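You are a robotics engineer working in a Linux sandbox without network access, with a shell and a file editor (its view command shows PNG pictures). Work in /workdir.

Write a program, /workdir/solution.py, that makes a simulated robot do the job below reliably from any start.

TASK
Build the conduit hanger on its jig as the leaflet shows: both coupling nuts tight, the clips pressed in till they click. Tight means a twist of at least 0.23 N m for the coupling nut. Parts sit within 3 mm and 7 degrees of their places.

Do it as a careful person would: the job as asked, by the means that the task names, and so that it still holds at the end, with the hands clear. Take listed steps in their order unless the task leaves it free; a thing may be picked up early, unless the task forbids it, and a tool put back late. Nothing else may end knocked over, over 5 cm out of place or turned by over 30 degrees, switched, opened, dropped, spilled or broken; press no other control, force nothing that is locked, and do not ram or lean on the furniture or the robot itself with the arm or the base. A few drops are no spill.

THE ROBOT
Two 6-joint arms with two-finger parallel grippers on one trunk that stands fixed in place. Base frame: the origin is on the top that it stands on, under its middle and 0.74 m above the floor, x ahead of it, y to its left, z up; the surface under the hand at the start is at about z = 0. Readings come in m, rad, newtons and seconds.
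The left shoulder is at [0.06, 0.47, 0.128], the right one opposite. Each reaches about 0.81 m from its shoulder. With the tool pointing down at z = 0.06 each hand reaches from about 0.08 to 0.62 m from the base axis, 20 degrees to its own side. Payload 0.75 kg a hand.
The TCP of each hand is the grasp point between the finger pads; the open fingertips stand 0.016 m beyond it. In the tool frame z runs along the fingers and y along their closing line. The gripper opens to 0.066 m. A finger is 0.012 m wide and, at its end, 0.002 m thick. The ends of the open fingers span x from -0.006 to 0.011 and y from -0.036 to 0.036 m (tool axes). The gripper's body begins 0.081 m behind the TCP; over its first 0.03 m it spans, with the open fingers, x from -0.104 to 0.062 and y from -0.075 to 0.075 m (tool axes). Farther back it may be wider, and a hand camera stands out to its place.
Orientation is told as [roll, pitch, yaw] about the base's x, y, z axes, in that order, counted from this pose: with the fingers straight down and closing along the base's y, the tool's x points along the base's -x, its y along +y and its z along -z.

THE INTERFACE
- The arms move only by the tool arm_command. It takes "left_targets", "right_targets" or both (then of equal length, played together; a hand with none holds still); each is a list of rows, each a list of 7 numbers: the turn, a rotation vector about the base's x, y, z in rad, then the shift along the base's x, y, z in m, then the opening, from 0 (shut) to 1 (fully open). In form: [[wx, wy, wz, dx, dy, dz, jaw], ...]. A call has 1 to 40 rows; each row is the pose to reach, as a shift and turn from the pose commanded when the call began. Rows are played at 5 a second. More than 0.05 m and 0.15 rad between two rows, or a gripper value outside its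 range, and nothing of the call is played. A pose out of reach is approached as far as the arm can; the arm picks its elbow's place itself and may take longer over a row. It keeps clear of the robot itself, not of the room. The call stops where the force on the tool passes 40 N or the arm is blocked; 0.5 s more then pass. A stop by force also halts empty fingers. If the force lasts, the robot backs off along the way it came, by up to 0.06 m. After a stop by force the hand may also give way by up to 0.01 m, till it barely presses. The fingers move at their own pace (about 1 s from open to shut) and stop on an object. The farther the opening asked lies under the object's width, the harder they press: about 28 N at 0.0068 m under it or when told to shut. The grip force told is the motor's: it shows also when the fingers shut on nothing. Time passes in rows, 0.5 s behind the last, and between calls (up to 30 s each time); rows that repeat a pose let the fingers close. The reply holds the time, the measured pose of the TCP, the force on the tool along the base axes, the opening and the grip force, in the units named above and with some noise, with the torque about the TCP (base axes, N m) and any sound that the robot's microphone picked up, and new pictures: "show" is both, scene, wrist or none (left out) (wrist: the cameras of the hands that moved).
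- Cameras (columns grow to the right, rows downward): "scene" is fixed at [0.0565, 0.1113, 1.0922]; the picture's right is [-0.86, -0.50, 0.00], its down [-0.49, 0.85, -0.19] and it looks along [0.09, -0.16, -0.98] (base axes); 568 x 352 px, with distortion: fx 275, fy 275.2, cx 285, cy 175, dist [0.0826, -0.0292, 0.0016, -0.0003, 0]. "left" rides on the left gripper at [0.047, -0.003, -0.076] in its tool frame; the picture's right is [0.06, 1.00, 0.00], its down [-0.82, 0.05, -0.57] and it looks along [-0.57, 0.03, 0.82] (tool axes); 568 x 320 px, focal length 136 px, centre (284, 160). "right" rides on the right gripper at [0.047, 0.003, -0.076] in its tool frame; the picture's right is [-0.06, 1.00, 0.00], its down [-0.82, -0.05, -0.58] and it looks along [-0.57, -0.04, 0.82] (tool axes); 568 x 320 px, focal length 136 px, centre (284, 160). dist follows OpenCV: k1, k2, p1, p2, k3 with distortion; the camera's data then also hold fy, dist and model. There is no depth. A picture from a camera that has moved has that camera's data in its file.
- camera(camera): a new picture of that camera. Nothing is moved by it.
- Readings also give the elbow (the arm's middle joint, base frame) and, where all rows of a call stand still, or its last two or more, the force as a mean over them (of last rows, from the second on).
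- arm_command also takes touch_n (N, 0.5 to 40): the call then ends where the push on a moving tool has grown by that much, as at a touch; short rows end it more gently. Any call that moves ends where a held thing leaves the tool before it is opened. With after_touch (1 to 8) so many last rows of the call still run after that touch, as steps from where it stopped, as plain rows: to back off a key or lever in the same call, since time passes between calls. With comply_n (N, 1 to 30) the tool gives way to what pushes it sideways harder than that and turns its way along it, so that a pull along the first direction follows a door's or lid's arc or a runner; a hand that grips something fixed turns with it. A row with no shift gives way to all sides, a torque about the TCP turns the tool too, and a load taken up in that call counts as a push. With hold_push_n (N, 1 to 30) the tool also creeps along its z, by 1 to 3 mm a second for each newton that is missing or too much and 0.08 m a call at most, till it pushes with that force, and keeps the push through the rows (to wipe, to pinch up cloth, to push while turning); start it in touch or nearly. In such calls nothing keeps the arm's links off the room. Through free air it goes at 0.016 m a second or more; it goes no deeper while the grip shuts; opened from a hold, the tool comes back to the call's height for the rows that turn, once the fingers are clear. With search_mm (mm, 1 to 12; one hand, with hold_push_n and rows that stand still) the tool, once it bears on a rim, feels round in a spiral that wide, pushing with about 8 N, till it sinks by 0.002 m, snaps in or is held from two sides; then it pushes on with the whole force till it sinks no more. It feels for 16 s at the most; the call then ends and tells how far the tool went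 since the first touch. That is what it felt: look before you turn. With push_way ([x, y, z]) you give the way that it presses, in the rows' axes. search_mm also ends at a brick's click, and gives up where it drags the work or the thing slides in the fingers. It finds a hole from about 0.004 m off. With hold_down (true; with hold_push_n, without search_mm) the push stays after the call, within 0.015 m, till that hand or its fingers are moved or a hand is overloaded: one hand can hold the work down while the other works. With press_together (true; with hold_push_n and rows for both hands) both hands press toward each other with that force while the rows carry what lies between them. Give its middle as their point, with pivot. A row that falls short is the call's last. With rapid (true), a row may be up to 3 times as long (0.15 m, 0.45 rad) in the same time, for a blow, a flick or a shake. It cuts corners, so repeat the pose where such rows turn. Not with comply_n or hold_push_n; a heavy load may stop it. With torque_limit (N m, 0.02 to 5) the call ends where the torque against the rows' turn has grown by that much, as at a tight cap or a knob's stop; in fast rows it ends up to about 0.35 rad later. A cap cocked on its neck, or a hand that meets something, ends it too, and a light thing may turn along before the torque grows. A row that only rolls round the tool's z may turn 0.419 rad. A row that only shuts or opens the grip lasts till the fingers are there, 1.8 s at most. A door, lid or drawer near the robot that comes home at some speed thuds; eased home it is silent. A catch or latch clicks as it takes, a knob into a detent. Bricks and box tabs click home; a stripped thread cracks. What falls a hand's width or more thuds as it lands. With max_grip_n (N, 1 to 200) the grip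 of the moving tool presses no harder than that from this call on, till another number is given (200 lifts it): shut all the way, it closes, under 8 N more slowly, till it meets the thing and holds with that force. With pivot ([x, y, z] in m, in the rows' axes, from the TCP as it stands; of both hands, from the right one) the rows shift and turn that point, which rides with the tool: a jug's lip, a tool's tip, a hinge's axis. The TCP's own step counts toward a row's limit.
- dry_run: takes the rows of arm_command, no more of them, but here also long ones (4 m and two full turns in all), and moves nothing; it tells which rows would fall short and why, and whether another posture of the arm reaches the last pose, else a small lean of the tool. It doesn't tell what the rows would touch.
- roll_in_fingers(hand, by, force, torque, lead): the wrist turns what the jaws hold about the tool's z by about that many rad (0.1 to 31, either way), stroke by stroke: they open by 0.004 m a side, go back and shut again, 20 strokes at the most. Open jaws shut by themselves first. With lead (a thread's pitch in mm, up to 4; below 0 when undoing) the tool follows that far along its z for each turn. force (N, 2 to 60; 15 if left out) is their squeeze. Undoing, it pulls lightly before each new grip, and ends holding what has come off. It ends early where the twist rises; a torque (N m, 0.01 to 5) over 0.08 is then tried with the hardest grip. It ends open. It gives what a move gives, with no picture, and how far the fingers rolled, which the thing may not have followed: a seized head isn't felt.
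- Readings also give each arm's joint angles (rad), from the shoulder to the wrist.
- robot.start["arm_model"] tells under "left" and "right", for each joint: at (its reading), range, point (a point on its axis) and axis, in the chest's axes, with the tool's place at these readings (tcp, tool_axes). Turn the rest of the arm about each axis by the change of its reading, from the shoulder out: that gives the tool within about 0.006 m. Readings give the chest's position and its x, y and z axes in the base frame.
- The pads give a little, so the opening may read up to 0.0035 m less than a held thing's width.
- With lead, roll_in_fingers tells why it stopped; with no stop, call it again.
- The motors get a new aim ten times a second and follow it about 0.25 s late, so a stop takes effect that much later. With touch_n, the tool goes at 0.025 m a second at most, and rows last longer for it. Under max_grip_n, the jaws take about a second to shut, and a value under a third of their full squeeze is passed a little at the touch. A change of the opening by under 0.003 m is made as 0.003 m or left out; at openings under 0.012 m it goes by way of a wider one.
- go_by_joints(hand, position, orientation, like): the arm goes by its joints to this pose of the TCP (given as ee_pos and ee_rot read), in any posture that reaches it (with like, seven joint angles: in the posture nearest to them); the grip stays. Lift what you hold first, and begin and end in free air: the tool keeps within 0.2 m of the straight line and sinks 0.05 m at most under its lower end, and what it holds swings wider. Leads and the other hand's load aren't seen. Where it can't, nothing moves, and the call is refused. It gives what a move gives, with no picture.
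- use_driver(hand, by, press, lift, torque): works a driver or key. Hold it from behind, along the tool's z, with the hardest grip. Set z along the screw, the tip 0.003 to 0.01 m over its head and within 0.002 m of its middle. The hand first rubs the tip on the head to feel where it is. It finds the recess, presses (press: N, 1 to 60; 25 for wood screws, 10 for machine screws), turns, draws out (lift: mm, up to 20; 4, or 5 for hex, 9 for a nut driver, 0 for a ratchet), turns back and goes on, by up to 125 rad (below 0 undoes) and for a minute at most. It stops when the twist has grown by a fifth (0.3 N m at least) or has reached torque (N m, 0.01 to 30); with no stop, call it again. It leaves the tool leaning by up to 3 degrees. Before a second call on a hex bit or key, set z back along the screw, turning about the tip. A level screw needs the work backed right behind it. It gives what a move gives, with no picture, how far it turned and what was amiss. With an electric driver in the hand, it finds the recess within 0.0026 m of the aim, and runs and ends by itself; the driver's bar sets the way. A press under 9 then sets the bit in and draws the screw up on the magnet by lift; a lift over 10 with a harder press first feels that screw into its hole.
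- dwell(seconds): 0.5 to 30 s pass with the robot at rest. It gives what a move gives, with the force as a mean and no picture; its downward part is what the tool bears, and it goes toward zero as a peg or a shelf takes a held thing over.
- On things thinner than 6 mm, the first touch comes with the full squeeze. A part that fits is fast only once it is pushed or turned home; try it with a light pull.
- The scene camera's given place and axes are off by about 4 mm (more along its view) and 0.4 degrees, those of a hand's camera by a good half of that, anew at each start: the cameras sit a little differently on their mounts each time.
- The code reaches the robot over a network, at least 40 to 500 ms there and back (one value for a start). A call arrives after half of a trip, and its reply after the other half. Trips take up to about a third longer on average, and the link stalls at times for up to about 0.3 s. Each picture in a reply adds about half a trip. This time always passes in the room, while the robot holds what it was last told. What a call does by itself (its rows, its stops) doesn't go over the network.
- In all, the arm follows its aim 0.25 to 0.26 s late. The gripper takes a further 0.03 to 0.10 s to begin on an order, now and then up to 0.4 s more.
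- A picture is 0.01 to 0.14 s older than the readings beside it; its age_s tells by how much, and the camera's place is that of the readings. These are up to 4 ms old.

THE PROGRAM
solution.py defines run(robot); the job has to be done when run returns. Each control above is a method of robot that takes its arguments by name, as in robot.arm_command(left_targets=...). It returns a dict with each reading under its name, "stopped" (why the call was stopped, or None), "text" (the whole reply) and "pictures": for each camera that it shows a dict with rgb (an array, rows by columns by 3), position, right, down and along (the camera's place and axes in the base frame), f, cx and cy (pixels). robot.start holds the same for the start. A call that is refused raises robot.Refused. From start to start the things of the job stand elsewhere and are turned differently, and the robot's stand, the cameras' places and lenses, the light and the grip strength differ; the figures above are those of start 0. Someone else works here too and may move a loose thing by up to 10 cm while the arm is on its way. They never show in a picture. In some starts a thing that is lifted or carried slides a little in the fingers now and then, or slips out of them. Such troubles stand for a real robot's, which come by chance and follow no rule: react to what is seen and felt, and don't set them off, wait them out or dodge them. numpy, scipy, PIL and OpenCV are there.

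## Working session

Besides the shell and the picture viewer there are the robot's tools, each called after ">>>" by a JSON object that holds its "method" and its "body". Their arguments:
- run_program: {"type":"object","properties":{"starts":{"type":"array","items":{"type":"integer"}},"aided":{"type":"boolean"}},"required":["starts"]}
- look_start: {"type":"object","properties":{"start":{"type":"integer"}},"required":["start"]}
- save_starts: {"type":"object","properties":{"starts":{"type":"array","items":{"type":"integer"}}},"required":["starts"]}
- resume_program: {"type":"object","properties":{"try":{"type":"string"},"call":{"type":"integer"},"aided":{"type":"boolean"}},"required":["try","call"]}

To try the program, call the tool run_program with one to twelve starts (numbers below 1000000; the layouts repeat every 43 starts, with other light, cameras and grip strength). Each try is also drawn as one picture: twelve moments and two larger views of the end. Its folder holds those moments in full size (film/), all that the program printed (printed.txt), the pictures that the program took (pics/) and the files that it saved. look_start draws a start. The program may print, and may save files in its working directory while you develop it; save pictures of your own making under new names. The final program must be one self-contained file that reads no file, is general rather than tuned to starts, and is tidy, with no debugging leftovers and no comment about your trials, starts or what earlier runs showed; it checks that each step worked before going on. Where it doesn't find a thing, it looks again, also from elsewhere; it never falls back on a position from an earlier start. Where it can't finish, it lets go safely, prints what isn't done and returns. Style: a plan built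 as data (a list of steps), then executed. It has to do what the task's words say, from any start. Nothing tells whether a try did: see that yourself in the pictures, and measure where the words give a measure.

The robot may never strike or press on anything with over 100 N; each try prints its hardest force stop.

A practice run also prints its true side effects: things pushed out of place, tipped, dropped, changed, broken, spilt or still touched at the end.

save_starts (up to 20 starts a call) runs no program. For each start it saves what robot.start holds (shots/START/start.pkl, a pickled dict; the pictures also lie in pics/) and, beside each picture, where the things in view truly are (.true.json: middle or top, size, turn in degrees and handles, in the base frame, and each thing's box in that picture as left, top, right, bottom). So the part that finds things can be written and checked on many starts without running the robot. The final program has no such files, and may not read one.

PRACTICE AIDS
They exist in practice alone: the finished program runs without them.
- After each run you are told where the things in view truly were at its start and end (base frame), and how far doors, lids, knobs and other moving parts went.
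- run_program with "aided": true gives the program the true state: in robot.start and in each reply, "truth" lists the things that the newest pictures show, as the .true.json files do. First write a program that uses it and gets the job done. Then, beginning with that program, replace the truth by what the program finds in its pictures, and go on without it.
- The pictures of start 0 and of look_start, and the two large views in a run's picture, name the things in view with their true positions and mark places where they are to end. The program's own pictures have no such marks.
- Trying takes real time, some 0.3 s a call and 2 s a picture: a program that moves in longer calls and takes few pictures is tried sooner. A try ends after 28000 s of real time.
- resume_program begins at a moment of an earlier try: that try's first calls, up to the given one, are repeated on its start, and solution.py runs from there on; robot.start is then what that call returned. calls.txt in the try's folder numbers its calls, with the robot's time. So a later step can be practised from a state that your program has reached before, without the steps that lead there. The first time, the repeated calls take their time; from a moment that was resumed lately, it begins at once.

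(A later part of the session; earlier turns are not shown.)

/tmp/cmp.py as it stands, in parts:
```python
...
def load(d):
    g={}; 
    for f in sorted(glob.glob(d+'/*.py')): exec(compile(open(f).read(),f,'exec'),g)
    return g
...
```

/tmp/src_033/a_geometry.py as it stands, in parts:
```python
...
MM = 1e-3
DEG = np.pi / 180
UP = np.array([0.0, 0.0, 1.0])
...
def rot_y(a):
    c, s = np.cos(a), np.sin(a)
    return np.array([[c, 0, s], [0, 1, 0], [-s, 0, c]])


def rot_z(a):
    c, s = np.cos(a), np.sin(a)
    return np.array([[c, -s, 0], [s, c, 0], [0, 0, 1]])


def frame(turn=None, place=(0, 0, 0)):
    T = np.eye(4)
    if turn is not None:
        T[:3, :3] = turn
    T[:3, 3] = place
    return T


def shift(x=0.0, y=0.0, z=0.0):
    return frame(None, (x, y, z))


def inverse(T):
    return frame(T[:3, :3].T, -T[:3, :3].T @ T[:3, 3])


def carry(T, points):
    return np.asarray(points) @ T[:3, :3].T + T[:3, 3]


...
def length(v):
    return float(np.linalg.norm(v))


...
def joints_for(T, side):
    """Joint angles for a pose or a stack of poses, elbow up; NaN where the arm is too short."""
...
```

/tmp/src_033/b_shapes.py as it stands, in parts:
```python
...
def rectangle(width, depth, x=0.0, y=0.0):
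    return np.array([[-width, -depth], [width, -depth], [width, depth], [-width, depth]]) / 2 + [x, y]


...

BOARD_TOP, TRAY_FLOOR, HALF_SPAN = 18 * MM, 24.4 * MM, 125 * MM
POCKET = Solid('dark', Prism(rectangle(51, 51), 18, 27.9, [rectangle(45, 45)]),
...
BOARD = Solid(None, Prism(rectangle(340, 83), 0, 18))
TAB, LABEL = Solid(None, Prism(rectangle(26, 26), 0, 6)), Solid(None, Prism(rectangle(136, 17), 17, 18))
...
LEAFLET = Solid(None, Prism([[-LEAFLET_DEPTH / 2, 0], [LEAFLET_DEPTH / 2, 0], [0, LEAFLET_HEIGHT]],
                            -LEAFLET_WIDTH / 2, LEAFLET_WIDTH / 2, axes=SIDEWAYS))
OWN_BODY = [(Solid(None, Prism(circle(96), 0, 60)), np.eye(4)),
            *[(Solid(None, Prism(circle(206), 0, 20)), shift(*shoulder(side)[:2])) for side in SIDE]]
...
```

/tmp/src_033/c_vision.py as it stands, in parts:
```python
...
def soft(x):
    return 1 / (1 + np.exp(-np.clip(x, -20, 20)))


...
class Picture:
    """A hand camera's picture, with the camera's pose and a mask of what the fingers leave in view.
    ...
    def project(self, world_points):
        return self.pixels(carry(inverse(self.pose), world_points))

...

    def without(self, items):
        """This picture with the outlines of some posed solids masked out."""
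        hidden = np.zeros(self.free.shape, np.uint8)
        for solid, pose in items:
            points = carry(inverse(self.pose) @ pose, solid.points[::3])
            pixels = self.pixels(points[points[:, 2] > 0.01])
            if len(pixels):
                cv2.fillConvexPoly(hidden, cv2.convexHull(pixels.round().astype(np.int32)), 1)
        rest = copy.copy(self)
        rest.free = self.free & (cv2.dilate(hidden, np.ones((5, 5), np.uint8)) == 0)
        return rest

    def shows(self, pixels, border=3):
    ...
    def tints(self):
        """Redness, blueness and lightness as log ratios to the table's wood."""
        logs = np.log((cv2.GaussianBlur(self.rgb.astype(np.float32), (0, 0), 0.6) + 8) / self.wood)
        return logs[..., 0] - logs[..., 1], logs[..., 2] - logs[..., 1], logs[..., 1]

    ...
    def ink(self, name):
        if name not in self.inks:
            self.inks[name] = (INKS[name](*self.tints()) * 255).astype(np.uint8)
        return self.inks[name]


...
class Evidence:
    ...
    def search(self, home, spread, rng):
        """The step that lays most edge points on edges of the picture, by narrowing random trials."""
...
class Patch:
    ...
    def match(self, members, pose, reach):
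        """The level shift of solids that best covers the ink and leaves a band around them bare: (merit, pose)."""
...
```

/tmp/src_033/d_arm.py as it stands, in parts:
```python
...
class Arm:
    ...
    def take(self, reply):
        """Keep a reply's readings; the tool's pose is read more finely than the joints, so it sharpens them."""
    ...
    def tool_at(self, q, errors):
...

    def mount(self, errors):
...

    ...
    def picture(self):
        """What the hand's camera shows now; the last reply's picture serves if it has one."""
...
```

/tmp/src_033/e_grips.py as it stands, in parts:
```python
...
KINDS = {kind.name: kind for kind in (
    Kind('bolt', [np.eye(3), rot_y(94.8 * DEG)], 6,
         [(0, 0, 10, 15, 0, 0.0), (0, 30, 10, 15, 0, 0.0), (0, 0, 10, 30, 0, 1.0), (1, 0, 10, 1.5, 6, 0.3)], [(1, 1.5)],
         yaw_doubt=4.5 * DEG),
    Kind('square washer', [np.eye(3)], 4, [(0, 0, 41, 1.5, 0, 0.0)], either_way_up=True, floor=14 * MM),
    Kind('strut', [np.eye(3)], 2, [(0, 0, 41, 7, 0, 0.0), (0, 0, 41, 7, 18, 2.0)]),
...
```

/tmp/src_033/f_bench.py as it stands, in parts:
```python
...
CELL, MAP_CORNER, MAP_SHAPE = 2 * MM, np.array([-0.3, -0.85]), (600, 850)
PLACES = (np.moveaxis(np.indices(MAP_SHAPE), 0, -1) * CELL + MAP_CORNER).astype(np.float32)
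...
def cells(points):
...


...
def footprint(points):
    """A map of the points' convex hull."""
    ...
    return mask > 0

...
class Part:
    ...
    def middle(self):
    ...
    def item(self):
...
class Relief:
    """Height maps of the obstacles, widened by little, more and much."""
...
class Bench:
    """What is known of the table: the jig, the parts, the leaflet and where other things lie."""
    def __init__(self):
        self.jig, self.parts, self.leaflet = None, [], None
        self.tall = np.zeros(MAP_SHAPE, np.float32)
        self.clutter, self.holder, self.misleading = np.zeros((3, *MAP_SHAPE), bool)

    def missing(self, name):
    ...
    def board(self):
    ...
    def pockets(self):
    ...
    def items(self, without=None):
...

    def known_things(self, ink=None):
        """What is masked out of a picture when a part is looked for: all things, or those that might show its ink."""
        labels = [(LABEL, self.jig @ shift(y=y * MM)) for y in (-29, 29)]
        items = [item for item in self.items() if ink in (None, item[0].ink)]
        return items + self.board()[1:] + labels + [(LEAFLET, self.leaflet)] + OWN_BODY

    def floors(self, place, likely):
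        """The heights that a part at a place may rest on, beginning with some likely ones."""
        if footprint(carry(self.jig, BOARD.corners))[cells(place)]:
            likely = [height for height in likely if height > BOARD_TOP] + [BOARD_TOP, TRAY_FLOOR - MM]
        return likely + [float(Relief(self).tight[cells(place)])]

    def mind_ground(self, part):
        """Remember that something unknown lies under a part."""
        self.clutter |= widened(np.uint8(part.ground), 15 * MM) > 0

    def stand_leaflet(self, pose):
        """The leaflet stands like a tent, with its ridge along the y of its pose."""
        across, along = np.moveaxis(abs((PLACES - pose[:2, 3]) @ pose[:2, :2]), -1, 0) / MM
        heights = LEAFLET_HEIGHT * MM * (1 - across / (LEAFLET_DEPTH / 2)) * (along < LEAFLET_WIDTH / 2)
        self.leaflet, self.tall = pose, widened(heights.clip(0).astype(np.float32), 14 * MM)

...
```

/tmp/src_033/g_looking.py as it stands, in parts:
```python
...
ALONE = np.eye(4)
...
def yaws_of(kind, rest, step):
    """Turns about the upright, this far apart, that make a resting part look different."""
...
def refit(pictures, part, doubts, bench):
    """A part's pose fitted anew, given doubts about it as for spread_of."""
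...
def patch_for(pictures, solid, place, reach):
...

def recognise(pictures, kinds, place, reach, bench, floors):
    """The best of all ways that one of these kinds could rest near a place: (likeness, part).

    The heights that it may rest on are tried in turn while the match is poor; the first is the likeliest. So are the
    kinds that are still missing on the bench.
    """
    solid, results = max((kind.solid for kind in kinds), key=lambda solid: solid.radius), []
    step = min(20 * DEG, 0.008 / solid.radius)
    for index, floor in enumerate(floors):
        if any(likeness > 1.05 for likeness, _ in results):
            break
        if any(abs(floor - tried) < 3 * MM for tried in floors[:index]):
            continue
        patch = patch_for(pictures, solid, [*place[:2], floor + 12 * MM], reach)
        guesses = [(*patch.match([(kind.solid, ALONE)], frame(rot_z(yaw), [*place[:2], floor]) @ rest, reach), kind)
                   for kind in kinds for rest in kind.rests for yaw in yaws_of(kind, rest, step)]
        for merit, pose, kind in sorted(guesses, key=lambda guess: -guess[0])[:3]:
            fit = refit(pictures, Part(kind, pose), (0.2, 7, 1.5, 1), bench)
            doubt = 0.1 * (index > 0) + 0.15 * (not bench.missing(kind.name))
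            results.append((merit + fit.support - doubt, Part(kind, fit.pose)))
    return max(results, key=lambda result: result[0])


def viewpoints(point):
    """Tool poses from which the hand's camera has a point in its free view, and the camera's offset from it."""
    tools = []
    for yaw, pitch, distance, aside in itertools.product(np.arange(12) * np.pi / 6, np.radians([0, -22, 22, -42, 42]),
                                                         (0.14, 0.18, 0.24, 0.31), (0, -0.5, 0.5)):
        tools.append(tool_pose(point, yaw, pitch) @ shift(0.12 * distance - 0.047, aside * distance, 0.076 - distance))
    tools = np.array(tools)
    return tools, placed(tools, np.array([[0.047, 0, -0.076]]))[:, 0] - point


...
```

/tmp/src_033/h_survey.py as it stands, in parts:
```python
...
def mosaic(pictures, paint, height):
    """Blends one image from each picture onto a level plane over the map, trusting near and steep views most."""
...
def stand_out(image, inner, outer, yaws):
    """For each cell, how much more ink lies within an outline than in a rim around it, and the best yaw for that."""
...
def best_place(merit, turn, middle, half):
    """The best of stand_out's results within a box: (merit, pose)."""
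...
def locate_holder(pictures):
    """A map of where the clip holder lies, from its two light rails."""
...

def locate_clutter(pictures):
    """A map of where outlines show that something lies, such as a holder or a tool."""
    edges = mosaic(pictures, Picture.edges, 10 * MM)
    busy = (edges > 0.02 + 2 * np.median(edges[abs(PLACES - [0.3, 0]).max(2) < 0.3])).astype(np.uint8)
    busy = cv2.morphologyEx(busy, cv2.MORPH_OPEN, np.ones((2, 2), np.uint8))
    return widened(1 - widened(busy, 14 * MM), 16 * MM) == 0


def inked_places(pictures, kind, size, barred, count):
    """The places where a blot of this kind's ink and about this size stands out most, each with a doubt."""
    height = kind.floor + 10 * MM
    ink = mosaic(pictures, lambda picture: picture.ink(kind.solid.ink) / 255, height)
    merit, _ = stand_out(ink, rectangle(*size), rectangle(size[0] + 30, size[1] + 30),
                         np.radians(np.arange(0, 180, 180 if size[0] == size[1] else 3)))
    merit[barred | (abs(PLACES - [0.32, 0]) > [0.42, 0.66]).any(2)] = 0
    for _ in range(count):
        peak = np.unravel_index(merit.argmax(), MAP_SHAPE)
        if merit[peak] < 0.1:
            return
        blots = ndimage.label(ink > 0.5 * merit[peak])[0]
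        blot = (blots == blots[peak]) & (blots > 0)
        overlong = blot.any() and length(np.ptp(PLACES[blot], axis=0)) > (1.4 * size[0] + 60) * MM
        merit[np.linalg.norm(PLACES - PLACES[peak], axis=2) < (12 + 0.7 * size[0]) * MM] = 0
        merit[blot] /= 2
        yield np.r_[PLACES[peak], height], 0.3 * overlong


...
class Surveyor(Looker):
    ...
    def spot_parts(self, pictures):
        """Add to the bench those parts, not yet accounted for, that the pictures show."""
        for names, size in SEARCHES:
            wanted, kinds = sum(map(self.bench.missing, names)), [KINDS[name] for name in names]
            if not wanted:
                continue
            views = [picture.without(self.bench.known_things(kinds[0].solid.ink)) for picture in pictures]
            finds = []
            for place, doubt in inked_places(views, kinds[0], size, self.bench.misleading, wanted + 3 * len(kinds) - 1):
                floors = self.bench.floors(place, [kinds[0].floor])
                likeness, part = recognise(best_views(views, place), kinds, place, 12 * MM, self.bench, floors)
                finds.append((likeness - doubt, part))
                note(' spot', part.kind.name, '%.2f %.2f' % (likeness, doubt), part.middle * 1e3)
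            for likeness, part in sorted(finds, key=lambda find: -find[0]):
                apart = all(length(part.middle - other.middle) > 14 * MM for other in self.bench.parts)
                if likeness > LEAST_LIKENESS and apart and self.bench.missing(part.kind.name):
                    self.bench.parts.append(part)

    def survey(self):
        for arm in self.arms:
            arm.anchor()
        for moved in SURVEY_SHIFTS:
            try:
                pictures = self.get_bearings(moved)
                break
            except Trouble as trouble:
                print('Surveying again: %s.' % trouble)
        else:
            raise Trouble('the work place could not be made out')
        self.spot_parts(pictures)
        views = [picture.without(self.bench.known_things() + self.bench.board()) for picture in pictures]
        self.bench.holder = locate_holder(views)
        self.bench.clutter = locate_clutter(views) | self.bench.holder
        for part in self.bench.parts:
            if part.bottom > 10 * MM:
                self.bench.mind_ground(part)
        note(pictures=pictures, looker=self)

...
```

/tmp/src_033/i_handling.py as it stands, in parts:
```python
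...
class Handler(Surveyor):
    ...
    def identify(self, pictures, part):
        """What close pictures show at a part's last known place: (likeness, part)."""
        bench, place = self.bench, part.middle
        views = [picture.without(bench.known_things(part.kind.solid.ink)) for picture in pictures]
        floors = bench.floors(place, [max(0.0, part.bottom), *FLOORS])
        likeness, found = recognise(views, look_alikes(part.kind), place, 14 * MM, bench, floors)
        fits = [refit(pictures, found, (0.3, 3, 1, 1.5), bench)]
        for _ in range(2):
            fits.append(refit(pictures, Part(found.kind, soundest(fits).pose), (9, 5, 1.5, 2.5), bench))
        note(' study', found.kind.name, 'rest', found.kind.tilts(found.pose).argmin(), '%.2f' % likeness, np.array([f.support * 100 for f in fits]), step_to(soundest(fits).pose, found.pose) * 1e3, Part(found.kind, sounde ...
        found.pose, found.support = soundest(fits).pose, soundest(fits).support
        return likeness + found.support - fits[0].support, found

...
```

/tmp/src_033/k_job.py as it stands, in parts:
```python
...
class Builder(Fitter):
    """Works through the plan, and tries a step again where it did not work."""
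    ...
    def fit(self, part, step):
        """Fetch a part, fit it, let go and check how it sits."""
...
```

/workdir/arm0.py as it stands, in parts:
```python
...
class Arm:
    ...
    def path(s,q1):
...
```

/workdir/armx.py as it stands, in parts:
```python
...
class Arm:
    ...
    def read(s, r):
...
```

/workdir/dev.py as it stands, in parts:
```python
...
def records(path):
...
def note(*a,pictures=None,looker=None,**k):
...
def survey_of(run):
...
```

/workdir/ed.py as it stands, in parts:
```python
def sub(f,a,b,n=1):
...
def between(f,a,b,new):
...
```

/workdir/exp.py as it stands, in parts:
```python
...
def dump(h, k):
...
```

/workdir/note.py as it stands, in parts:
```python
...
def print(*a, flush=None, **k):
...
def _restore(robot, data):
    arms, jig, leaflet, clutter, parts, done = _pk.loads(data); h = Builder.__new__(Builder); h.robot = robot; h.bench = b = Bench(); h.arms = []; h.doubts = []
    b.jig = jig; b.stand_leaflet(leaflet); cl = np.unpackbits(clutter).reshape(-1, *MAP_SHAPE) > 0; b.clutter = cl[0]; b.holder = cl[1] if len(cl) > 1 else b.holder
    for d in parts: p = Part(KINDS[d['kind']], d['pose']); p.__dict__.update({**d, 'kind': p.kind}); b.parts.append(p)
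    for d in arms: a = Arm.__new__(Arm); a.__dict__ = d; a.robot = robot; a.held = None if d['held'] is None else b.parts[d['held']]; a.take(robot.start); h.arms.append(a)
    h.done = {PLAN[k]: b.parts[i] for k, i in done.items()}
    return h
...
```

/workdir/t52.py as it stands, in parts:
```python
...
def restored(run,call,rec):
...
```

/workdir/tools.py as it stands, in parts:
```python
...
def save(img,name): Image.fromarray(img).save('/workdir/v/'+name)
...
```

```bash
cd /workdir; sed -n '175,240p' src/d_arm.py | grep -n -A6 "def picture"; cat > cases.py <<'E'
from t52 import *
import json
def shots(run,lo,hi):
    """(call, side, picture, truth) for calls lo..hi, and the builder as restored before lo"""
    out=[]; h=None
    for i,(n,k,r) in enumerate(records(run)):
        if i>hi: break
        if i>=lo and r['pictures']:
            if h is None: h=restored(run,i+1 if os.path.exists(f'runs/{run}/state{i}.pkl') else i,r)
            for a in h.arms:
                if a.side in r['pictures']: a.take(r); out.append((i,a.side,a.picture(),r.get('truth',[])))
    return h,out
def json_pic(h,run,name,gap=0.066):
    a=h.arms[name.endswith('right')]; j=json.load(open(f'runs/{run}/pics/{name}.json')); j['rgb']=cv2.imread(f'runs/{run}/pics/{name}.png')[...,::-1].copy()
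    cam=frame(Rotation.from_matrix(np.array([j['right'],j['down'],j['along']]).T).as_matrix(),j['position'])
    q=joints_for(cam@inverse(a.told_mount),a.side)
    return Picture(j,q,a.tool_at(q,a.errors),a.mount(a.errors),gap,a.warmth),a.tool_at(q,a.errors)
def first_rec(run): return next(records(run))[2]
if __name__=='__main__':
    C={}
    def add(key,run,lo,hi):
        h,o=shots(run,lo,hi); print(key,[(i,s[0]) for i,s,_,_ in o]); C[key]=(h.bench,[p for _,_,p,_ in o],[t for *_,T in o for t in T])
    add('b118','032_start118',69,72); add('b118s','032_start118',73,96); add('b121','032_start121',55,57); add('b121s','032_start121',82,105)
    add('b117','032_start117',53,56); add('b119','032_start119',69,72)
    for s,c in ((116,167),(120,172),(118,485),(115,168),(122,167),(114,151)): add('s%d'%s,'032_start%d'%s,c+1,c+8)
    h=restored('034_start123',60,first_rec('034_start123')); h.bench.parts=[p for p in h.bench.parts if p.fitted or p.kind.name!='bolt']
    for key,names in (('b123',['134_right','135_right','136_right']),('b123a',['108_left','110_left']),('b123b',['122_left','123_left']),('b123s',[os.path.basename(f)[:-4] for f in sorted(glob.glob('runs/033_start123/pics/*.png')) if 237<=int(os.path.basename(f)[:3])<=258]),
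        ('sp1',['137_right','139_right']),('sp2',['154_right','155_right']),('sp3',['179_right','180_right']),('sp4',['192_left','194_left'])):
        C[key]=(h.bench,[json_pic(h,'033_start123',n)[0] for n in names],[])
    def strip(b): return dict(b.__dict__,parts=[dict(p.__dict__,kind=p.kind.name) for p in b.parts])
    pickle.dump({k:(strip(b),[p.__dict__ for p in ps],T) for k,(b,ps,T) in C.items()},open('/tmp/cases.pkl','wb'))
def case(key,_c={}):
    if not _c: _c.update(pickle.load(open('/tmp/cases.pkl','rb')))
    d,ps,T=_c[key]; b=Bench(); b.__dict__.update(copy.deepcopy(d)); parts=[]
    for x in b.parts: p=Part(KINDS[x['kind']],x['pose']); p.__dict__.update({**x,'kind':p.kind}); parts.append(p)
    b.parts=parts; out=[]
    for x in ps: p=Picture.__new__(Picture); p.__dict__=dict(x); out.append(p)
    h=Builder.__new__(Builder); h.bench=b
    return h,out,T
E
time python cases.py; cat > t91.py <<'E'
from cases import *
ims=[]
for key,pl in (('b118',[.279,-.07,.025]),('b121',[.308,.015,.025]),('b117',[.307,.096,.025]),('b119',[.18,.172,.025])):
    h,ps,T=case(key); print(key,[(np.round(np.array(t['centre'])*1e3),t['tilt']) for t in T if 'bolt' in t['name']][:4])
    for p in ps[:3]:
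        c=p.project(np.array(pl)); x=int(np.clip(c[0]-50,0,468)); y=int(np.clip(c[1]-50,0,220))
        ims.append(np.vstack([up(p.rgb[y:y+100,x:x+100],2) if 0 else cv2.resize(a[y:y+100,x:x+100],None,fx=2.5,fy=2.5,interpolation=cv2.INTER_CUBIC) for a in (p.rgb,np.dstack([p.ink('metal')]*3))]))
save(np.vstack([np.hstack(ims[:6]),np.hstack((ims[6:]+[0*ims[0]]*6)[:6])]),'a.png')
E
python t91.py
```

```text
12:    def picture(self):
13-        """What the hand's camera shows now; the last reply's picture serves if it has one."""
14-        shot = self.reply['pictures'].get(self.side)
15-        if shot is None:
16-            self.play([self.aim], show='wrist')
17-            shot = self.reply['pictures'][self.side]
18-        return Picture(shot, self.q, self.pose, self.mount(self.errors), self.gap, self.warmth)
b118 [(69, 'l'), (70, 'l'), (71, 'l'), (72, 'l')]
b118s [(73, 'l'), (74, 'l'), (75, 'l'), (76, 'l'), (77, 'l'), (78, 'l'), (79, 'l'), (80, 'l'), (81, 'l'), (83, 'r'), (84, 'r'), (85, 'r'), (86, 'r'), (87, 'r'), (88, 'r'), (89, 'r'), (90, 'r'), (91, 'r'), (92, 'r'), (94, 'l'), (95, 'l'), (96, 'l')]
b121 [(55, 'l'), (56, 'l'), (57, 'l')]
b121s [(82, 'l'), (83, 'l'), (84, 'l'), (85, 'l'), (86, 'l'), (87, 'l'), (88, 'l'), (89, 'l'), (90, 'l'), (91, 'l'), (93, 'r'), (94, 'r'), (95, 'r'), (96, 'r'), (97, 'r'), (98, 'r'), (99, 'r'), (100, 'r'), (101, 'r'), (102, 'r'), (104, 'l'), (105, 'l')]
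b117 [(53, 'l'), (54, 'l'), (55, 'l'), (56, 'l')]
b119 [(69, 'l'), (70, 'l'), (71, 'l'), (72, 'l')]
s116 [(168, 'l'), (169, 'l'), (170, 'l'), (171, 'l'), (172, 'l'), (173, 'l'), (174, 'l'), (175, 'l')]
s120 [(173, 'l'), (174, 'l'), (175, 'l'), (176, 'l'), (178, 'l'), (180, 'l')]
s118 [(486, 'l'), (487, 'l'), (488, 'l'), (489, 'l'), (490, 'l'), (491, 'l')]
s115 [(169, 'l'), (170, 'l'), (171, 'l'), (172, 'l'), (173, 'l'), (174, 'l'), (175, 'l'), (176, 'l')]
s122 [(168, 'r'), (169, 'r'), (170, 'r'), (171, 'r'), (172, 'r'), (174, 'l')]
s114 [(152, 'l'), (153, 'l'), (154, 'l'), (155, 'l'), (156, 'l'), (158, 'r')]
b118 [(array([280, 175, 42]), 0), (array([289, -91, 31]), 79), (array([280, 175, 42]), 0), (array([289, -91, 31]), 79)]
b121 [(array([308, 15, 25]), 95), (array([117, 72, 24]), 0), (array([308, 15, 25]), 95), (array([117, 72, 24]), 0)]
b117 [(array([388, 178, 24]), 0), (array([404, 388, 24]), 0), (array([388, 178, 24]), 0), (array([404, 388, 24]), 0)]
b119 [(array([378, 72, 24]), 0), (array([162, 168, 32]), 90), (array([378, 72, 24]), 0), (array([162, 168, 32]), 90)]
real	0m13.795s
user	0m11.002s
sys	0m2.632s
```

View /workdir/v/a.png

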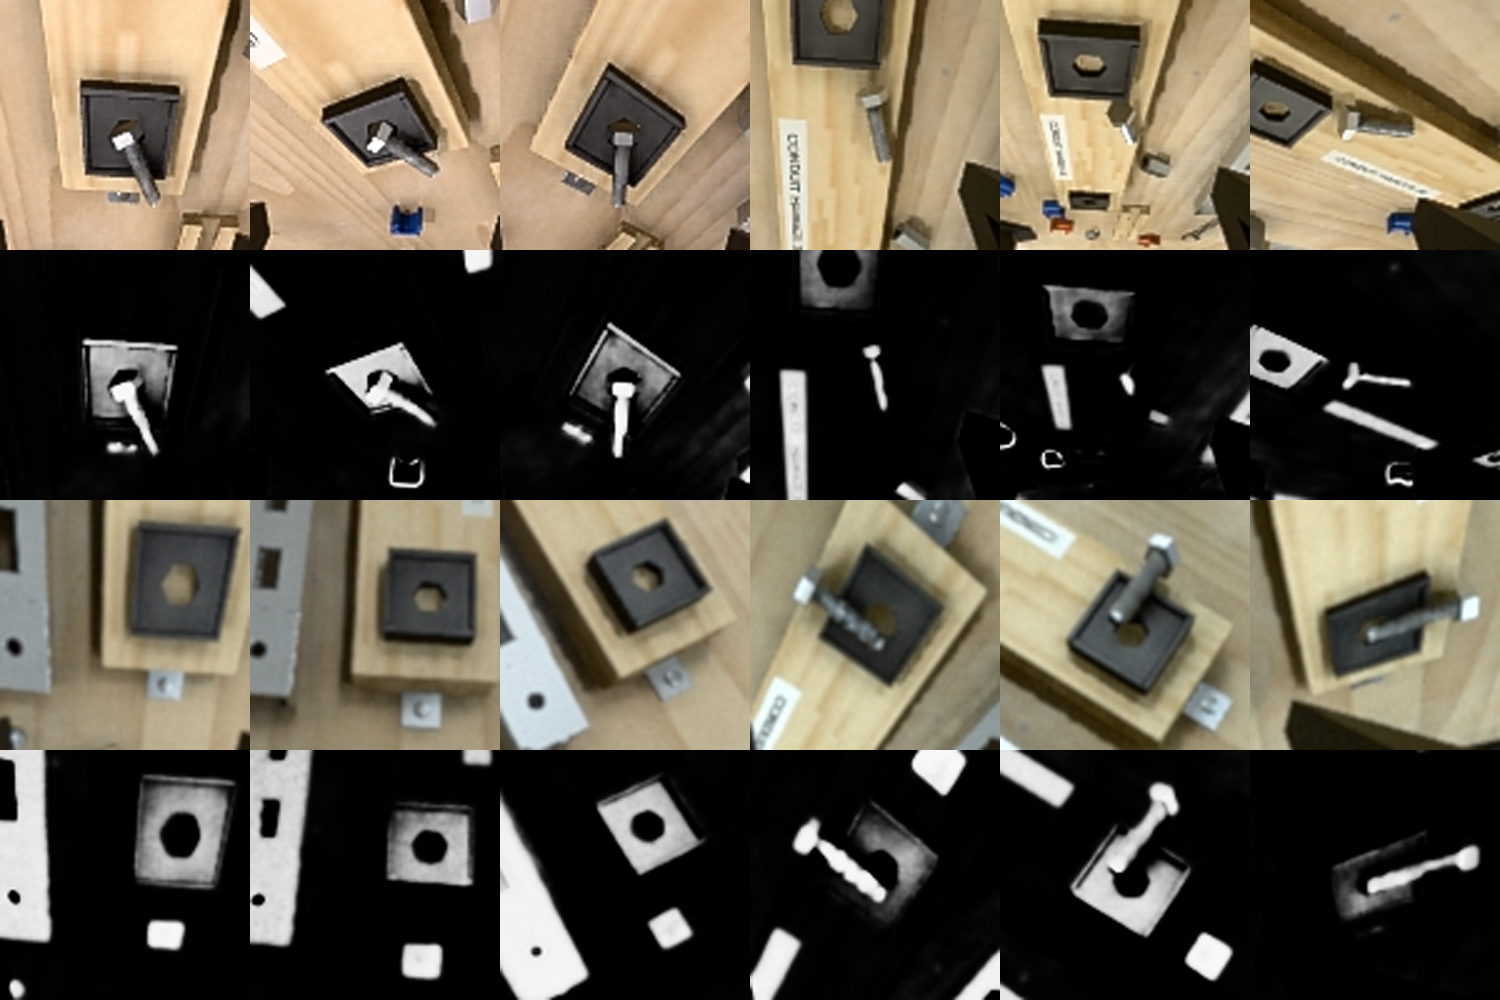

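```bash
cd /workdir; cat ed.py; python - <<'E'
from ed import *
sub('src/c_vision.py','''    def without(self, items):
        """This picture with the outlines of some posed solids masked out."""
        hidden = np.zeros(self.free.shape, np.uint8)
        for solid, pose in items:
            points = carry(inverse(self.pose) @ pose, solid.points[::3])
            pixels = self.pixels(points[points[:, 2] > 0.01])
            if len(pixels):
                cv2.fillConvexPoly(hidden, cv2.convexHull(pixels.round().astype(np.int32)), 1)
        rest = copy.copy(self)
        rest.free = self.free & (cv2.dilate(hidden, np.ones((5, 5), np.uint8)) == 0)
        return rest
''','''    def covered(self, items):
        """A mask of the outlines of some posed solids."""
        mask = np.zeros(self.free.shape, np.uint8)
        for solid, pose in items:
            points = carry(inverse(self.pose) @ pose, solid.points[::3])
            pixels = self.pixels(points[points[:, 2] > 0.01])
            if len(pixels):
                cv2.fillConvexPoly(mask, cv2.convexHull(pixels.round().astype(np.int32)), 1)
        return cv2.dilate(mask, np.ones((5, 5), np.uint8)) > 0

    def without(self, items, grey=()):
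        """This picture with some solids masked out; on grey ones, only what is lighter than they counts as metal."""
        rest = copy.copy(self)
        rest.free = self.free & ~self.covered(items)
        if grey:
            ink, light = self.ink('metal').copy(), self.tints()[2]
            for mask in (self.covered([item]) for item in grey):
                shown = light[mask & rest.free & (light < -0.5)]
                if len(shown):
                    ink[mask] = ink[mask] * soft((light[mask] - np.percentile(shown, 60) - 0.25) / 0.06)
            rest.inks = {'metal': ink}
        return rest
''')
sub('src/f_bench.py','''        self.jig, self.parts, self.leaflet = None, [], None
        self.tall = np.zeros(MAP_SHAPE, np.float32)
        self.clutter, self.holder, self.misleading = np.zeros((3, *MAP_SHAPE), bool)''','''        self.jig, self.parts, self.leaflet, self.label = None, [], None, None
        self.tall = np.zeros(MAP_SHAPE, np.float32)
        self.clutter, self.holder, self.spanner, self.misleading = np.zeros((4, *MAP_SHAPE), bool)''')
s=open('src/f_bench.py').read()
a=s.index('    def known_things(self'); b=s.index('    def mind_ground')
s=s[:a]+'''    def known_things(self, ink=None):
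        """All things, or those that might show an ink."""
        items = [item for item in self.items() if ink in (None, item[0].ink)]
        return items + self.board()[1:] + [(LABEL, self.label), (LEAFLET, self.leaflet)] + OWN_BODY

    def sifted(self, pictures, ink):
        """The pictures without the known things that might be taken for a part of this ink."""
        return [picture.without(self.known_things(ink), self.pockets() * (ink == 'metal')) for picture in pictures]

    @property
    def raised(self):
        """A map of the jig's board."""
        return footprint(carry(self.jig, BOARD.corners))

    def floors(self, place, likely):
        """The heights that a part at a place may rest on, beginning with some likely ones."""
        if self.raised[cells(place)]:
            likely = [height for height in likely if height > BOARD_TOP] + [BOARD_TOP, TRAY_FLOOR - MM, WASHER_TOP]
        return likely + [float(Relief(self).tight[cells(place)])]

'''+s[b:]
open('src/f_bench.py','w').write(s)
sub('src/b_shapes.py','BOARD_TOP, TRAY_FLOOR, HALF_SPAN = 18 * MM, 24.4 * MM, 125 * MM','BOARD_TOP, TRAY_FLOOR, WASHER_TOP, HALF_SPAN = np.array([18, 24.4, 30.4, 125]) * MM')
sub('src/g_looking.py','''    step = min(20 * DEG, 0.008 / solid.radius)
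''','''    step, reach = min(20 * DEG, 0.008 / solid.radius), max(reach, solid.radius / 2)
''')
sub('src/h_survey.py','''def locate_clutter(pictures):''','''def locate_spanner(pictures):
    """A map of where the spanner lies, so that its shaft is not taken for a bolt."""
    metal = mosaic(pictures, lambda picture: picture.ink('metal') / 255, 4 * MM)
    yaws = np.radians(np.arange(0, 180, 1.5))
    merit, pose = best_place(*stand_out(metal, rectangle(216, 14), rectangle(246, 44), yaws), [0.38, 0], [0.24, 0.55])
    note('spanner %.2f' % merit, pose[:2, 3] * 1e3)
    return footprint(carry(pose, np.c_[rectangle(230, 20) * MM, np.zeros(4)])) & (merit > 0.15)


def locate_label(pictures, jig):
    """The pose of the jig's paper label, which lies along one of its sides."""
    paper = mosaic(pictures, lambda picture: picture.ink('metal'), BOARD_TOP)
    return max((jig @ shift(y=y * MM) for y in (-29, 29)),
               key=lambda pose: paper[footprint(carry(pose, LABEL.corners))].mean())


def locate_clutter(pictures):''')
sub('src/h_survey.py','''def inked_places(pictures, kind, size, barred, count):
    """The places where a blot of this kind's ink and about this size stands out most, each with a doubt."""
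    height = kind.floor + 10 * MM
    ink = mosaic(pictures, lambda picture: picture.ink(kind.solid.ink) / 255, height)
''','''def inked_places(pictures, kind, size, bench, count):
    """The places where a blot of this kind's ink and about this size stands out most, each with a doubt."""
    heights = np.where(bench.raised, BOARD_TOP, kind.floor) + 10 * MM
    ink = sum(mosaic(pictures, lambda picture: picture.ink(kind.solid.ink) / 255, height) * (heights == height)
              for height in np.unique(heights))
''')
sub('src/h_survey.py','''    merit[barred | (abs(PLACES - [0.32, 0]) > [0.42, 0.66]).any(2)] = 0
''','''    merit[bench.misleading | (abs(PLACES - [0.32, 0]) > [0.37, 0.66]).any(2)] = 0
    merit[bench.spanner] *= kind.solid.ink != 'metal'
''')
sub('src/h_survey.py','''        yield np.r_[PLACES[peak], height], 0.3 * overlong''','''        yield np.r_[PLACES[peak], heights[peak]], 0.3 * (overlong and not bench.raised[peak])''')
sub('src/h_survey.py','''            views = [picture.without(self.bench.known_things(kinds[0].solid.ink)) for picture in pictures]
            finds = []
            for place, doubt in inked_places(views, kinds[0], size, self.bench.misleading, wanted + 3 * len(kinds) - 1):''','''            views, finds = self.bench.sifted(pictures, kinds[0].solid.ink), []
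            for place, doubt in inked_places(views, kinds[0], size, self.bench, wanted + 3 * len(kinds) - 1):''')
sub('src/g_looking.py','''            doubt = 0.1 * (index > 0) + 0.15 * (not bench.missing(kind.name))
            results.append((merit + fit.support - doubt, Part(kind, fit.pose)))''','''            part = Part(kind, fit.pose)
            on_spanner = kind.solid.ink == 'metal' and bench.spanner[cells(part.middle)]
            doubt = 0.1 * (index > 0) + 0.15 * (not bench.missing(kind.name)) + 0.5 * on_spanner
            results.append((merit + fit.support - doubt, part))''')
sub('src/h_survey.py','''        self.spot_parts(pictures)
        views = [picture.without(self.bench.known_things() + self.bench.board()) for picture in pictures]
        self.bench.holder = locate_holder(views)
''','''        self.bench.label = locate_label(pictures, self.bench.jig)
        self.spot_parts(pictures)
        views = [picture.without(self.bench.known_things() + self.bench.board()) for picture in pictures]
        self.bench.holder, self.bench.spanner = locate_holder(views), locate_spanner(views)
''')
sub('src/i_handling.py','''        views = [picture.without(bench.known_things(part.kind.solid.ink)) for picture in pictures]
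''','''        views = bench.sifted(pictures, part.kind.solid.ink)
''')
E
cat > t92.py <<'E'
from t52 import *
VERBOSE=False
import dev; dev.VERBOSE=False
for run in sys.argv[1:]:
    run=os.path.basename(run); ps,jig,leaf=survey_of(run); r0=next(records(run))[2]
    k=min(int(re.search(r'state(\d+)',f).group(1)) for f in glob.glob(f'runs/{run}/state*.pkl')); b=restored(run,k+1,r0).bench
    b.label=locate_label(ps,jig); T=None
    for i,(n,kk,r) in enumerate(records(run)):
        T=T or next((t for t in r.get('truth',[]) if t['name']=='spanner'),None)
        if T or i>30: break
    views=[p.without(b.known_things()+b.board()) for p in ps]
    metal=mosaic(views,lambda p:p.ink('metal')/255,4*MM)
    merit,pose=best_place(*stand_out(metal,rectangle(216,14),rectangle(246,44),np.radians(np.arange(0,180,1.5))),[.38,0],[.24,.55])
    print(run,'label x %.0f'%(b.label[0,3]*1e3),'spanner %.2f'%merit,(pose[:2,3]-T['centre'][:2])*1e3,'%.0f'%((np.degrees(np.arctan2(pose[1,0],pose[0,0]))-T['yaw']+90)%180-90),T.get('size'))
E
(python t92.py runs/030_start10[0-8] runs/034_start123 > /tmp/o1 &  python t92.py runs/032_start11* > /tmp/o2; wait); cat /tmp/o1 /tmp/o2
```

```text
def sub(f,a,b,n=1):
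    f='/workdir/'+f; s=open(f).read(); assert s.count(a)>=1,(f,a); open(f,'w').write(s.replace(a,b) if n==0 else s.replace(a,b,n))
def between(f,a,b,new):
    f='/workdir/'+f; s=open(f).read(); i=s.index(a); j=s.index(b,i) if b else len(s); open(f,'w').write(s[:i]+new+s[j:])
030_start100 label x 250 spanner 0.30 [-2.0 -2.0] -3 [0.215, 0.039, 0.011]
030_start101 label x 251 spanner 0.34 [-1.0 1.0] -4 [0.215, 0.039, 0.011]
030_start102 label x 252 spanner 0.49 [-1.0 3.0] -2 [0.215, 0.039, 0.011]
030_start103 label x 251 spanner 0.53 [-0.0 0.0] -2 [0.215, 0.039, 0.011]
030_start104 label x 151 spanner 0.44 [-1.0 1.0] -3 [0.215, 0.039, 0.011]
030_start105 label x 201 spanner 0.38 [3.0 45] -1 [0.215, 0.039, 0.011]
030_start106 label x 201 spanner 0.45 [-1.0 3.0] 0 [0.215, 0.039, 0.011]
030_start107 label x 250 spanner 0.48 [-2.0 -4.0] -3 [0.215, 0.039, 0.011]
030_start108 label x 252 spanner 0.44 [-1.0 0.0] -2 [0.215, 0.039, 0.011]
034_start123 label x 251 spanner 0.47 [-0.0 3.0] -2 [0.215, 0.039, 0.011]
032_start111 label x 251 spanner 0.33 [-2.0 -2.0] -2 [0.215, 0.039, 0.011]
032_start112 label x 251 spanner 0.48 [-1.0 2.0] -2 [0.215, 0.039, 0.011]
032_start113 label x 251 spanner 0.51 [-1.0 -5.0] -2 [0.215, 0.039, 0.011]
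032_start114 label x 201 spanner 0.52 [-2.0 -1.0] -2 [0.215, 0.039, 0.011]
032_start115 label x 251 spanner 0.49 [-0.0 3.0] -2 [0.215, 0.039, 0.011]
032_start116 label x 251 spanner 0.36 [24 -50] -4 [0.215, 0.039, 0.011]
032_start117 label x 250 spanner 0.37 [-1.0 2.0] -2 [0.215, 0.039, 0.011]
032_start118 label x 251 spanner 0.32 [-2.0 3.0] 0 [0.215, 0.039, 0.011]
032_start119 label x 152 spanner 0.48 [-1.0 -2.0] -0 [0.215, 0.039, 0.011]
```

```bash
cd /workdir; python - <<'E'
from ed import *
sub('src/h_survey.py',"merit[bench.spanner] *= kind.solid.ink != 'metal'","merit[bench.spanner] /= 2.5")
sub('src/h_survey.py',"rectangle(230, 20)","rectangle(260, 20)")
sub('note.py',"b.holder = cl[1] if len(cl) > 1 else b.holder","b.holder = cl[1] if len(cl) > 1 else b.holder; b.spanner = cl[2] if len(cl) > 2 else b.spanner; b.label = min((jig @ shift(y=y * MM) for y in (-29, 29)), key=lambda p: p[0, 3])")
E
grep -o "np.packbits(.\{60\}" note.py | head -1
cat > t93.py <<'E'
from cases import *
import time
def spanner(key,b,_c={}):
    n=re.search(r'\d\d\d',key); run='034_start123' if not n or n[0]=='123' else '032_start'+n[0]
    if run not in _c:
        f='/tmp/sp_%s.pkl'%run
        if not os.path.exists(f):
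            ps,jig,leaf=survey_of(run); k=min(int(re.search(r'state(\d+)',f).group(1)) for f in glob.glob(f'runs/{run}/state*.pkl')); bb=restored(run,k+1,first_rec(run)).bench
            pickle.dump(locate_spanner([p.without(bb.known_things()+bb.board()) for p in ps]),open(f,'wb'))
        _c[run]=pickle.load(open(f,'rb'))
    b.spanner=_c[run]; b.label=min((b.jig@shift(y=y*MM) for y in (-29,29)),key=lambda p:p[0,3])
def tr(T,name):
    return sorted({(*np.round(np.array(t['centre'])*1e3).astype(int).tolist(),t['yaw'],t['tilt']) for t in T if name in t['name']})
def prep(key,name):
    h,ps,T=case(key); b=h.bench; spanner(key,b)
    if key[0]=='s' and key[1]!='p': b.parts=[p for p in b.parts if p.kind.name!='strut']
    elif not b.missing('bolt'):
        c=[p for p in b.parts if p.kind.name=='bolt' and not p.fitted]
        if key.startswith('b121'): c=[p for p in c if p.middle[0]>0.14]
        b.parts.remove(min(c,key=lambda p:length(p.middle-b.jig[:3,3])))
    return h,ps,T
if __name__=='__main__':
  for key in sys.argv[1:]:
    name='strut' if key[0]=='s' and key[1]!='p' else 'bolt'
    h,ps,T=prep(key,name); print('##',key,tr(T,name)); t=time.time(); n=len(h.bench.parts)
    h.spot_parts(ps if key[-1]=='s' else ps[:3]); print('   ->',[(p.kind.name,p.middle*1e3) for p in h.bench.parts[n:]],'%.1fs'%(time.time()-t))
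E
(python t93.py b118 b118s b121 b121s b119 b123 b123s sp1 sp2 sp3 > /tmp/o1 2>&1 &  python t93.py s116 s120 s118 s115 s122 s114 > /tmp/o2 2>&1; wait); cat /tmp/o1 /tmp/o2 | grep -v '^spanner'
```

```text
np.packbits([b.bench.clutter, b.bench.holder]), [{**p.__dict__, 'kind': 
## b118 [(280, 175, 42, 151.0, 0), (289, -91, 31, 23.0, 79)]
 spot bolt 0.92 0.00 [288 -89 25]
 spot bolt 0.39 0.30 [-53 -89 6.6]
 spot bolt 0.30 0.30 [-54 -271 7.2]
 spot bolt 0.46 0.30 [238 -247 6.8]
 spot bolt 0.93 0.00 [288 -89 25]
 spot bolt 0.44 0.30 [-51 101 7.2]
   -> [('bolt', array([288, -89, 25]))] 3.6s
## b118s [(280, 175, 42, 151.0, 0), (289, -91, 31, 23.0, 79)]
 spot coupling nut 0.24 0.30 [159 -653 9.2]
 spot coupling nut 0.66 0.00 [284 -81 26]
 spot bolt 0.45 0.30 [226 -653 24]
 spot coupling nut 0.33 0.00 [372 181 8.2]
 spot coupling nut 0.18 0.00 [97 238 9.0]
 spot bolt 0.06 0.30 [453 -331 7.8]
   -> [] 5.5s
## b121 [(117, 72, 24, 55.0, 0), (308, 15, 25, 20.0, 95)]
 spot bolt 0.35 0.00 [399 83 7.2]
 spot bolt 0.34 0.30 [-55 91 7.1]
 spot bolt 1.00 0.00 [308 15 25]
 spot coupling nut 0.04 0.00 [109 145 8.6]
 spot coupling nut 0.42 0.00 [222 -280 8.1]
 spot bolt 0.31 0.30 [173 -195 6.8]
   -> [('bolt', array([308, 15, 25]))] 3.9s
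## b121s [(280, 75, 42, 33.0, 0), (308, 15, 25, 20.0, 95)]
 spot bolt 0.47 0.30 [148 653 6.3]
 spot bolt 0.34 0.30 [489 -313 7.1]
 spot bolt 0.31 0.00 [382 73 6.8]
 spot bolt 0.34 0.00 [97 142 24]
 spot bolt 1.06 0.00 [307 15 25]
 spot coupling nut 0.39 0.00 [156 -154 8.4]
   -> [('bolt', array([307, 15, 25]))] 4.4s
## b119 [(162, 168, 32, -91.0, 90), (378, 72, 24, -20.0, 0)]
 spot bolt 0.46 0.00 [155 169 37]
 spot bolt 0.58 0.00 [162 168 36]
 spot coupling nut 0.09 0.00 [406 266 8.4]
 spot bolt 0.43 0.00 [193 -196 7.0]
 spot bolt 0.19 0.00 [0.6 239 6.1]
 spot bolt 0.42 0.00 [195 -190 7.0]
   -> [] 5.1s
## b123 []
 spot bolt 0.44 0.30 [-52 227 7.2]
 spot bolt 0.26 0.30 [-54 70 7.3]
 spot bolt 0.53 0.00 [296 47 26]
 spot bolt 0.54 0.30 [433 -133 7.4]
 spot coupling nut 0.43 0.00 [414 -170 8.6]
 spot bolt 0.72 0.00 [294 41 27]
   -> [('bolt', array([294, 41, 27]))] 3.7s
## b123s []
 spot bolt 0.85 0.00 [293 41 31]
 spot bolt 0.78 0.30 [422 -49 6.6]
 spot coupling nut 0.08 0.30 [31 -575 15]
 spot coupling nut 0.23 0.00 [369 277 15]
 spot bolt 0.34 0.00 [94 341 24]
 spot coupling nut 0.26 0.00 [169 195 15]
   -> [('bolt', array([293, 41, 31]))] 5.3s
## sp1 []
 spot bolt 0.13 0.30 [425 -173 6.0]
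 spot bolt 0.24 0.00 [438 -90 4.8]
 spot bolt 0.29 0.30 [431 -100 6.7]
   -> [] 1.3s
## sp2 []
 spot bolt 0.73 0.00 [288 68 42]
 spot bolt 0.57 0.00 [291 42 29]
 spot bolt 0.29 0.30 [430 -109 7.0]
 spot bolt -0.02 0.30 [432 -168 6.9]
 spot bolt 0.47 0.00 [445 -191 6.5]
 spot bolt 0.28 0.30 [432 -83 7.0]
   -> [('bolt', array([288, 68, 42]))] 3.1s
## sp3 []
 spot bolt 0.65 0.30 [426 -58 8.3]
 spot bolt 0.50 0.00 [272 32 26]
 spot bolt 0.56 0.00 [444 -172 6.7]
 spot bolt 0.54 0.00 [281 47 26]
 spot bolt 0.67 0.30 [426 -57 7.3]
 spot bolt 0.05 0.00 [369 249 24]
   -> [] 3.2s
## s116 [(279, 50, 50, 89.0, 4)]
 spot strut 0.38 0.00 [263 52 41]
 spot strut 0.36 0.00 [-59 60 9.7]
 spot strut 0.32 0.00 [221 147 9.4]
   -> [] 6.1s
## s120 [(279, 49, 50, 91.0, 4)]
 spot strut 0.43 0.00 [280 30 41]
 spot strut 0.39 0.00 [181 131 11]
 spot strut 0.30 0.00 [-63 51 11]
   -> [] 6.4s
## s118 [(280, 50, 41, -90.0, 0)]
 spot strut 1.11 0.00 [280 50 41]
 spot strut 0.26 0.00 [212 133 9.3]
 spot strut 0.34 0.00 [-123 5.5 11]
   -> [('strut', array([280, 50, 41]))] 6.2s
## s115 [(339, -92, 20, -86.0, 35)]
 spot strut 0.54 0.00 [333 -102 11]
 spot strut 0.14 0.00 [-77 131 12]
   -> [] 3.7s
## s122 [(344, -52, 11, -90.0, 0)]
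 spot strut 1.17 0.00 [345 -51 11]
   -> [('strut', array([345, -51, 11]))] 2.2s
## s114 [(267, 101, 29, 133.0, 0)]
 spot strut 1.18 0.00 [267 101 29]
 spot strut 0.54 0.00 [299 26 9.3]
   -> [('strut', array([267, 101, 29]))] 4.8s
```

```bash
cd /workdir; python - <<'E'
from ed import *
between('src/g_looking.py','def recognise(','def viewpoints(','''def best_matches(patch, guesses, reach):
    """The three best of some (kind, rest, pose of its floor), each slid to where it matches: (merit, guess)."""
    matches = []
    for kind, rest, floor in guesses:
        merit, pose = patch.match([(kind.solid, ALONE)], floor @ rest, reach)
        matches.append((merit, (kind, rest, pose @ inverse(rest))))
    return sorted(matches, key=lambda match: -match[0])[:3]


def propped(kind, rest, floor):
    """A guess as it is, and with either end of the part propped up."""
    lean = min(13 * DEG, 0.0105 / kind.solid.radius)
    return [(kind, rest, floor @ frame(rot_y(way * lean), UP * rise * lean * kind.solid.radius))
            for way in (0, 1, -1) for rise in (0, 0.85)]


def recognise(pictures, kinds, place, reach, bench, floors):
    """The best of all ways that one of these kinds could rest near a place: (likeness, part).

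    The heights that it may rest on are tried in turn while the match is poor; the first is the likeliest. So are the
    kinds that are still missing on the bench. On the jig a part may lean.
    """
    solid, results = max((kind.solid for kind in kinds), key=lambda solid: solid.radius), []
    step, reach = min(20 * DEG, 0.008 / solid.radius), max(reach, solid.radius / 2)
    uneven = bench.raised[cells(place)]
    for index, floor in enumerate(floors):
        if any(likeness > 1.05 for likeness, _ in results):
            break
        if any(abs(floor - tried) < 3 * MM for tried in floors[:index]):
            continue
        patch = patch_for(pictures, solid, [*place[:2], floor + 12 * MM], reach)
        matches = best_matches(patch, [(kind, rest, frame(rot_z(yaw), [*place[:2], floor])) for kind in kinds
                                       for rest in kind.rests for yaw in yaws_of(kind, rest, step)], reach)
        if uneven:
            matches = best_matches(patch, [each for _, guess in matches for each in propped(*guess)], reach)
        for merit, (kind, rest, pose) in matches:
            fit = refit(pictures, Part(kind, pose @ rest), (4, 7, 1.5, 2) if uneven else (0.2, 7, 1.5, 1), bench)
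            part = Part(kind, fit.pose)
            on_spanner = kind.solid.ink == 'metal' and bench.spanner[cells(part.middle)]
            doubt = 0.1 * (index > 0 and not uneven) + 0.15 * (not bench.missing(kind.name)) + 0.5 * on_spanner
            results.append((merit + fit.support - doubt, part))
    return max(results, key=lambda result: result[0])


''')
sub('note.py','np.packbits([b.bench.clutter, b.bench.holder])','np.packbits([b.bench.clutter, b.bench.holder, b.bench.spanner])')
E
(python t93.py b118 b118s b119 b123 b123s sp2 sp3 > /tmp/o1 2>&1 &  python t93.py s116 s120 s118 s115 s114 > /tmp/o2 2>&1; wait); cat /tmp/o1 /tmp/o2 | grep -v '^spanner' | awk '/spot/{ if ($3+0>0.5 || $4+0>0.5) print; next} {print}'
```

```text
## b118 [(280, 175, 42, 151.0, 0), (289, -91, 31, 23.0, 79)]
 spot bolt 1.09 0.00 [288 -90 30]
 spot bolt 1.10 0.00 [288 -90 30]
   -> [('bolt', array([288, -90, 30]))] 4.0s
## b118s [(280, 175, 42, 151.0, 0), (289, -91, 31, 23.0, 79)]
 spot bolt 1.04 0.00 [289 -90 31]
   -> [('bolt', array([289, -90, 31]))] 4.8s
## b119 [(162, 168, 32, -91.0, 90), (378, 72, 24, -20.0, 0)]
 spot bolt 0.81 0.00 [162 168 34]
 spot bolt 0.82 0.00 [162 168 33]
   -> [('bolt', array([162, 168, 33]))] 5.1s
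## b123 []
 spot bolt 0.90 0.00 [294 42 30]
 spot bolt 0.55 0.30 [433 -133 7.4]
 spot bolt 0.90 0.00 [294 42 30]
   -> [('bolt', array([294, 42, 30]))] 4.4s
## b123s []
 spot bolt 1.10 0.00 [293 41 31]
 spot bolt 0.79 0.30 [422 -49 6.6]
   -> [('bolt', array([293, 41, 31]))] 3.8s
## sp2 []
 spot coupling nut 0.73 0.00 [301 59 31]
 spot bolt 0.82 0.00 [289 47 27]
   -> [('bolt', array([289, 47, 27]))] 3.2s
## sp3 []
 spot bolt 0.63 0.30 [426 -58 7.9]
 spot bolt 0.57 0.00 [279 30 31]
 spot bolt 0.57 0.00 [444 -171 6.9]
 spot bolt 0.58 0.00 [279 31 31]
 spot bolt 0.69 0.30 [426 -57 7.5]
   -> [] 3.4s
## s116 [(279, 50, 50, 89.0, 4)]
 spot strut 0.96 0.00 [279 36 51]
   -> [('strut', array([279, 36, 51]))] 6.8s
## s120 [(279, 49, 50, 91.0, 4)]
 spot strut 1.20 0.00 [279 49 51]
   -> [('strut', array([279, 49, 51]))] 8.1s
## s118 [(280, 50, 41, -90.0, 0)]
 spot strut 1.11 0.00 [280 50 41]
   -> [('strut', array([280, 50, 41]))] 4.9s
## s115 [(339, -92, 20, -86.0, 35)]
 spot strut 0.54 0.00 [333 -102 11]
   -> [] 3.2s
## s114 [(267, 101, 29, 133.0, 0)]
 spot strut 1.19 0.00 [267 101 29]
 spot strut 0.54 0.00 [299 26 9.3]
   -> [('strut', array([267, 101, 29]))] 3.3s
```

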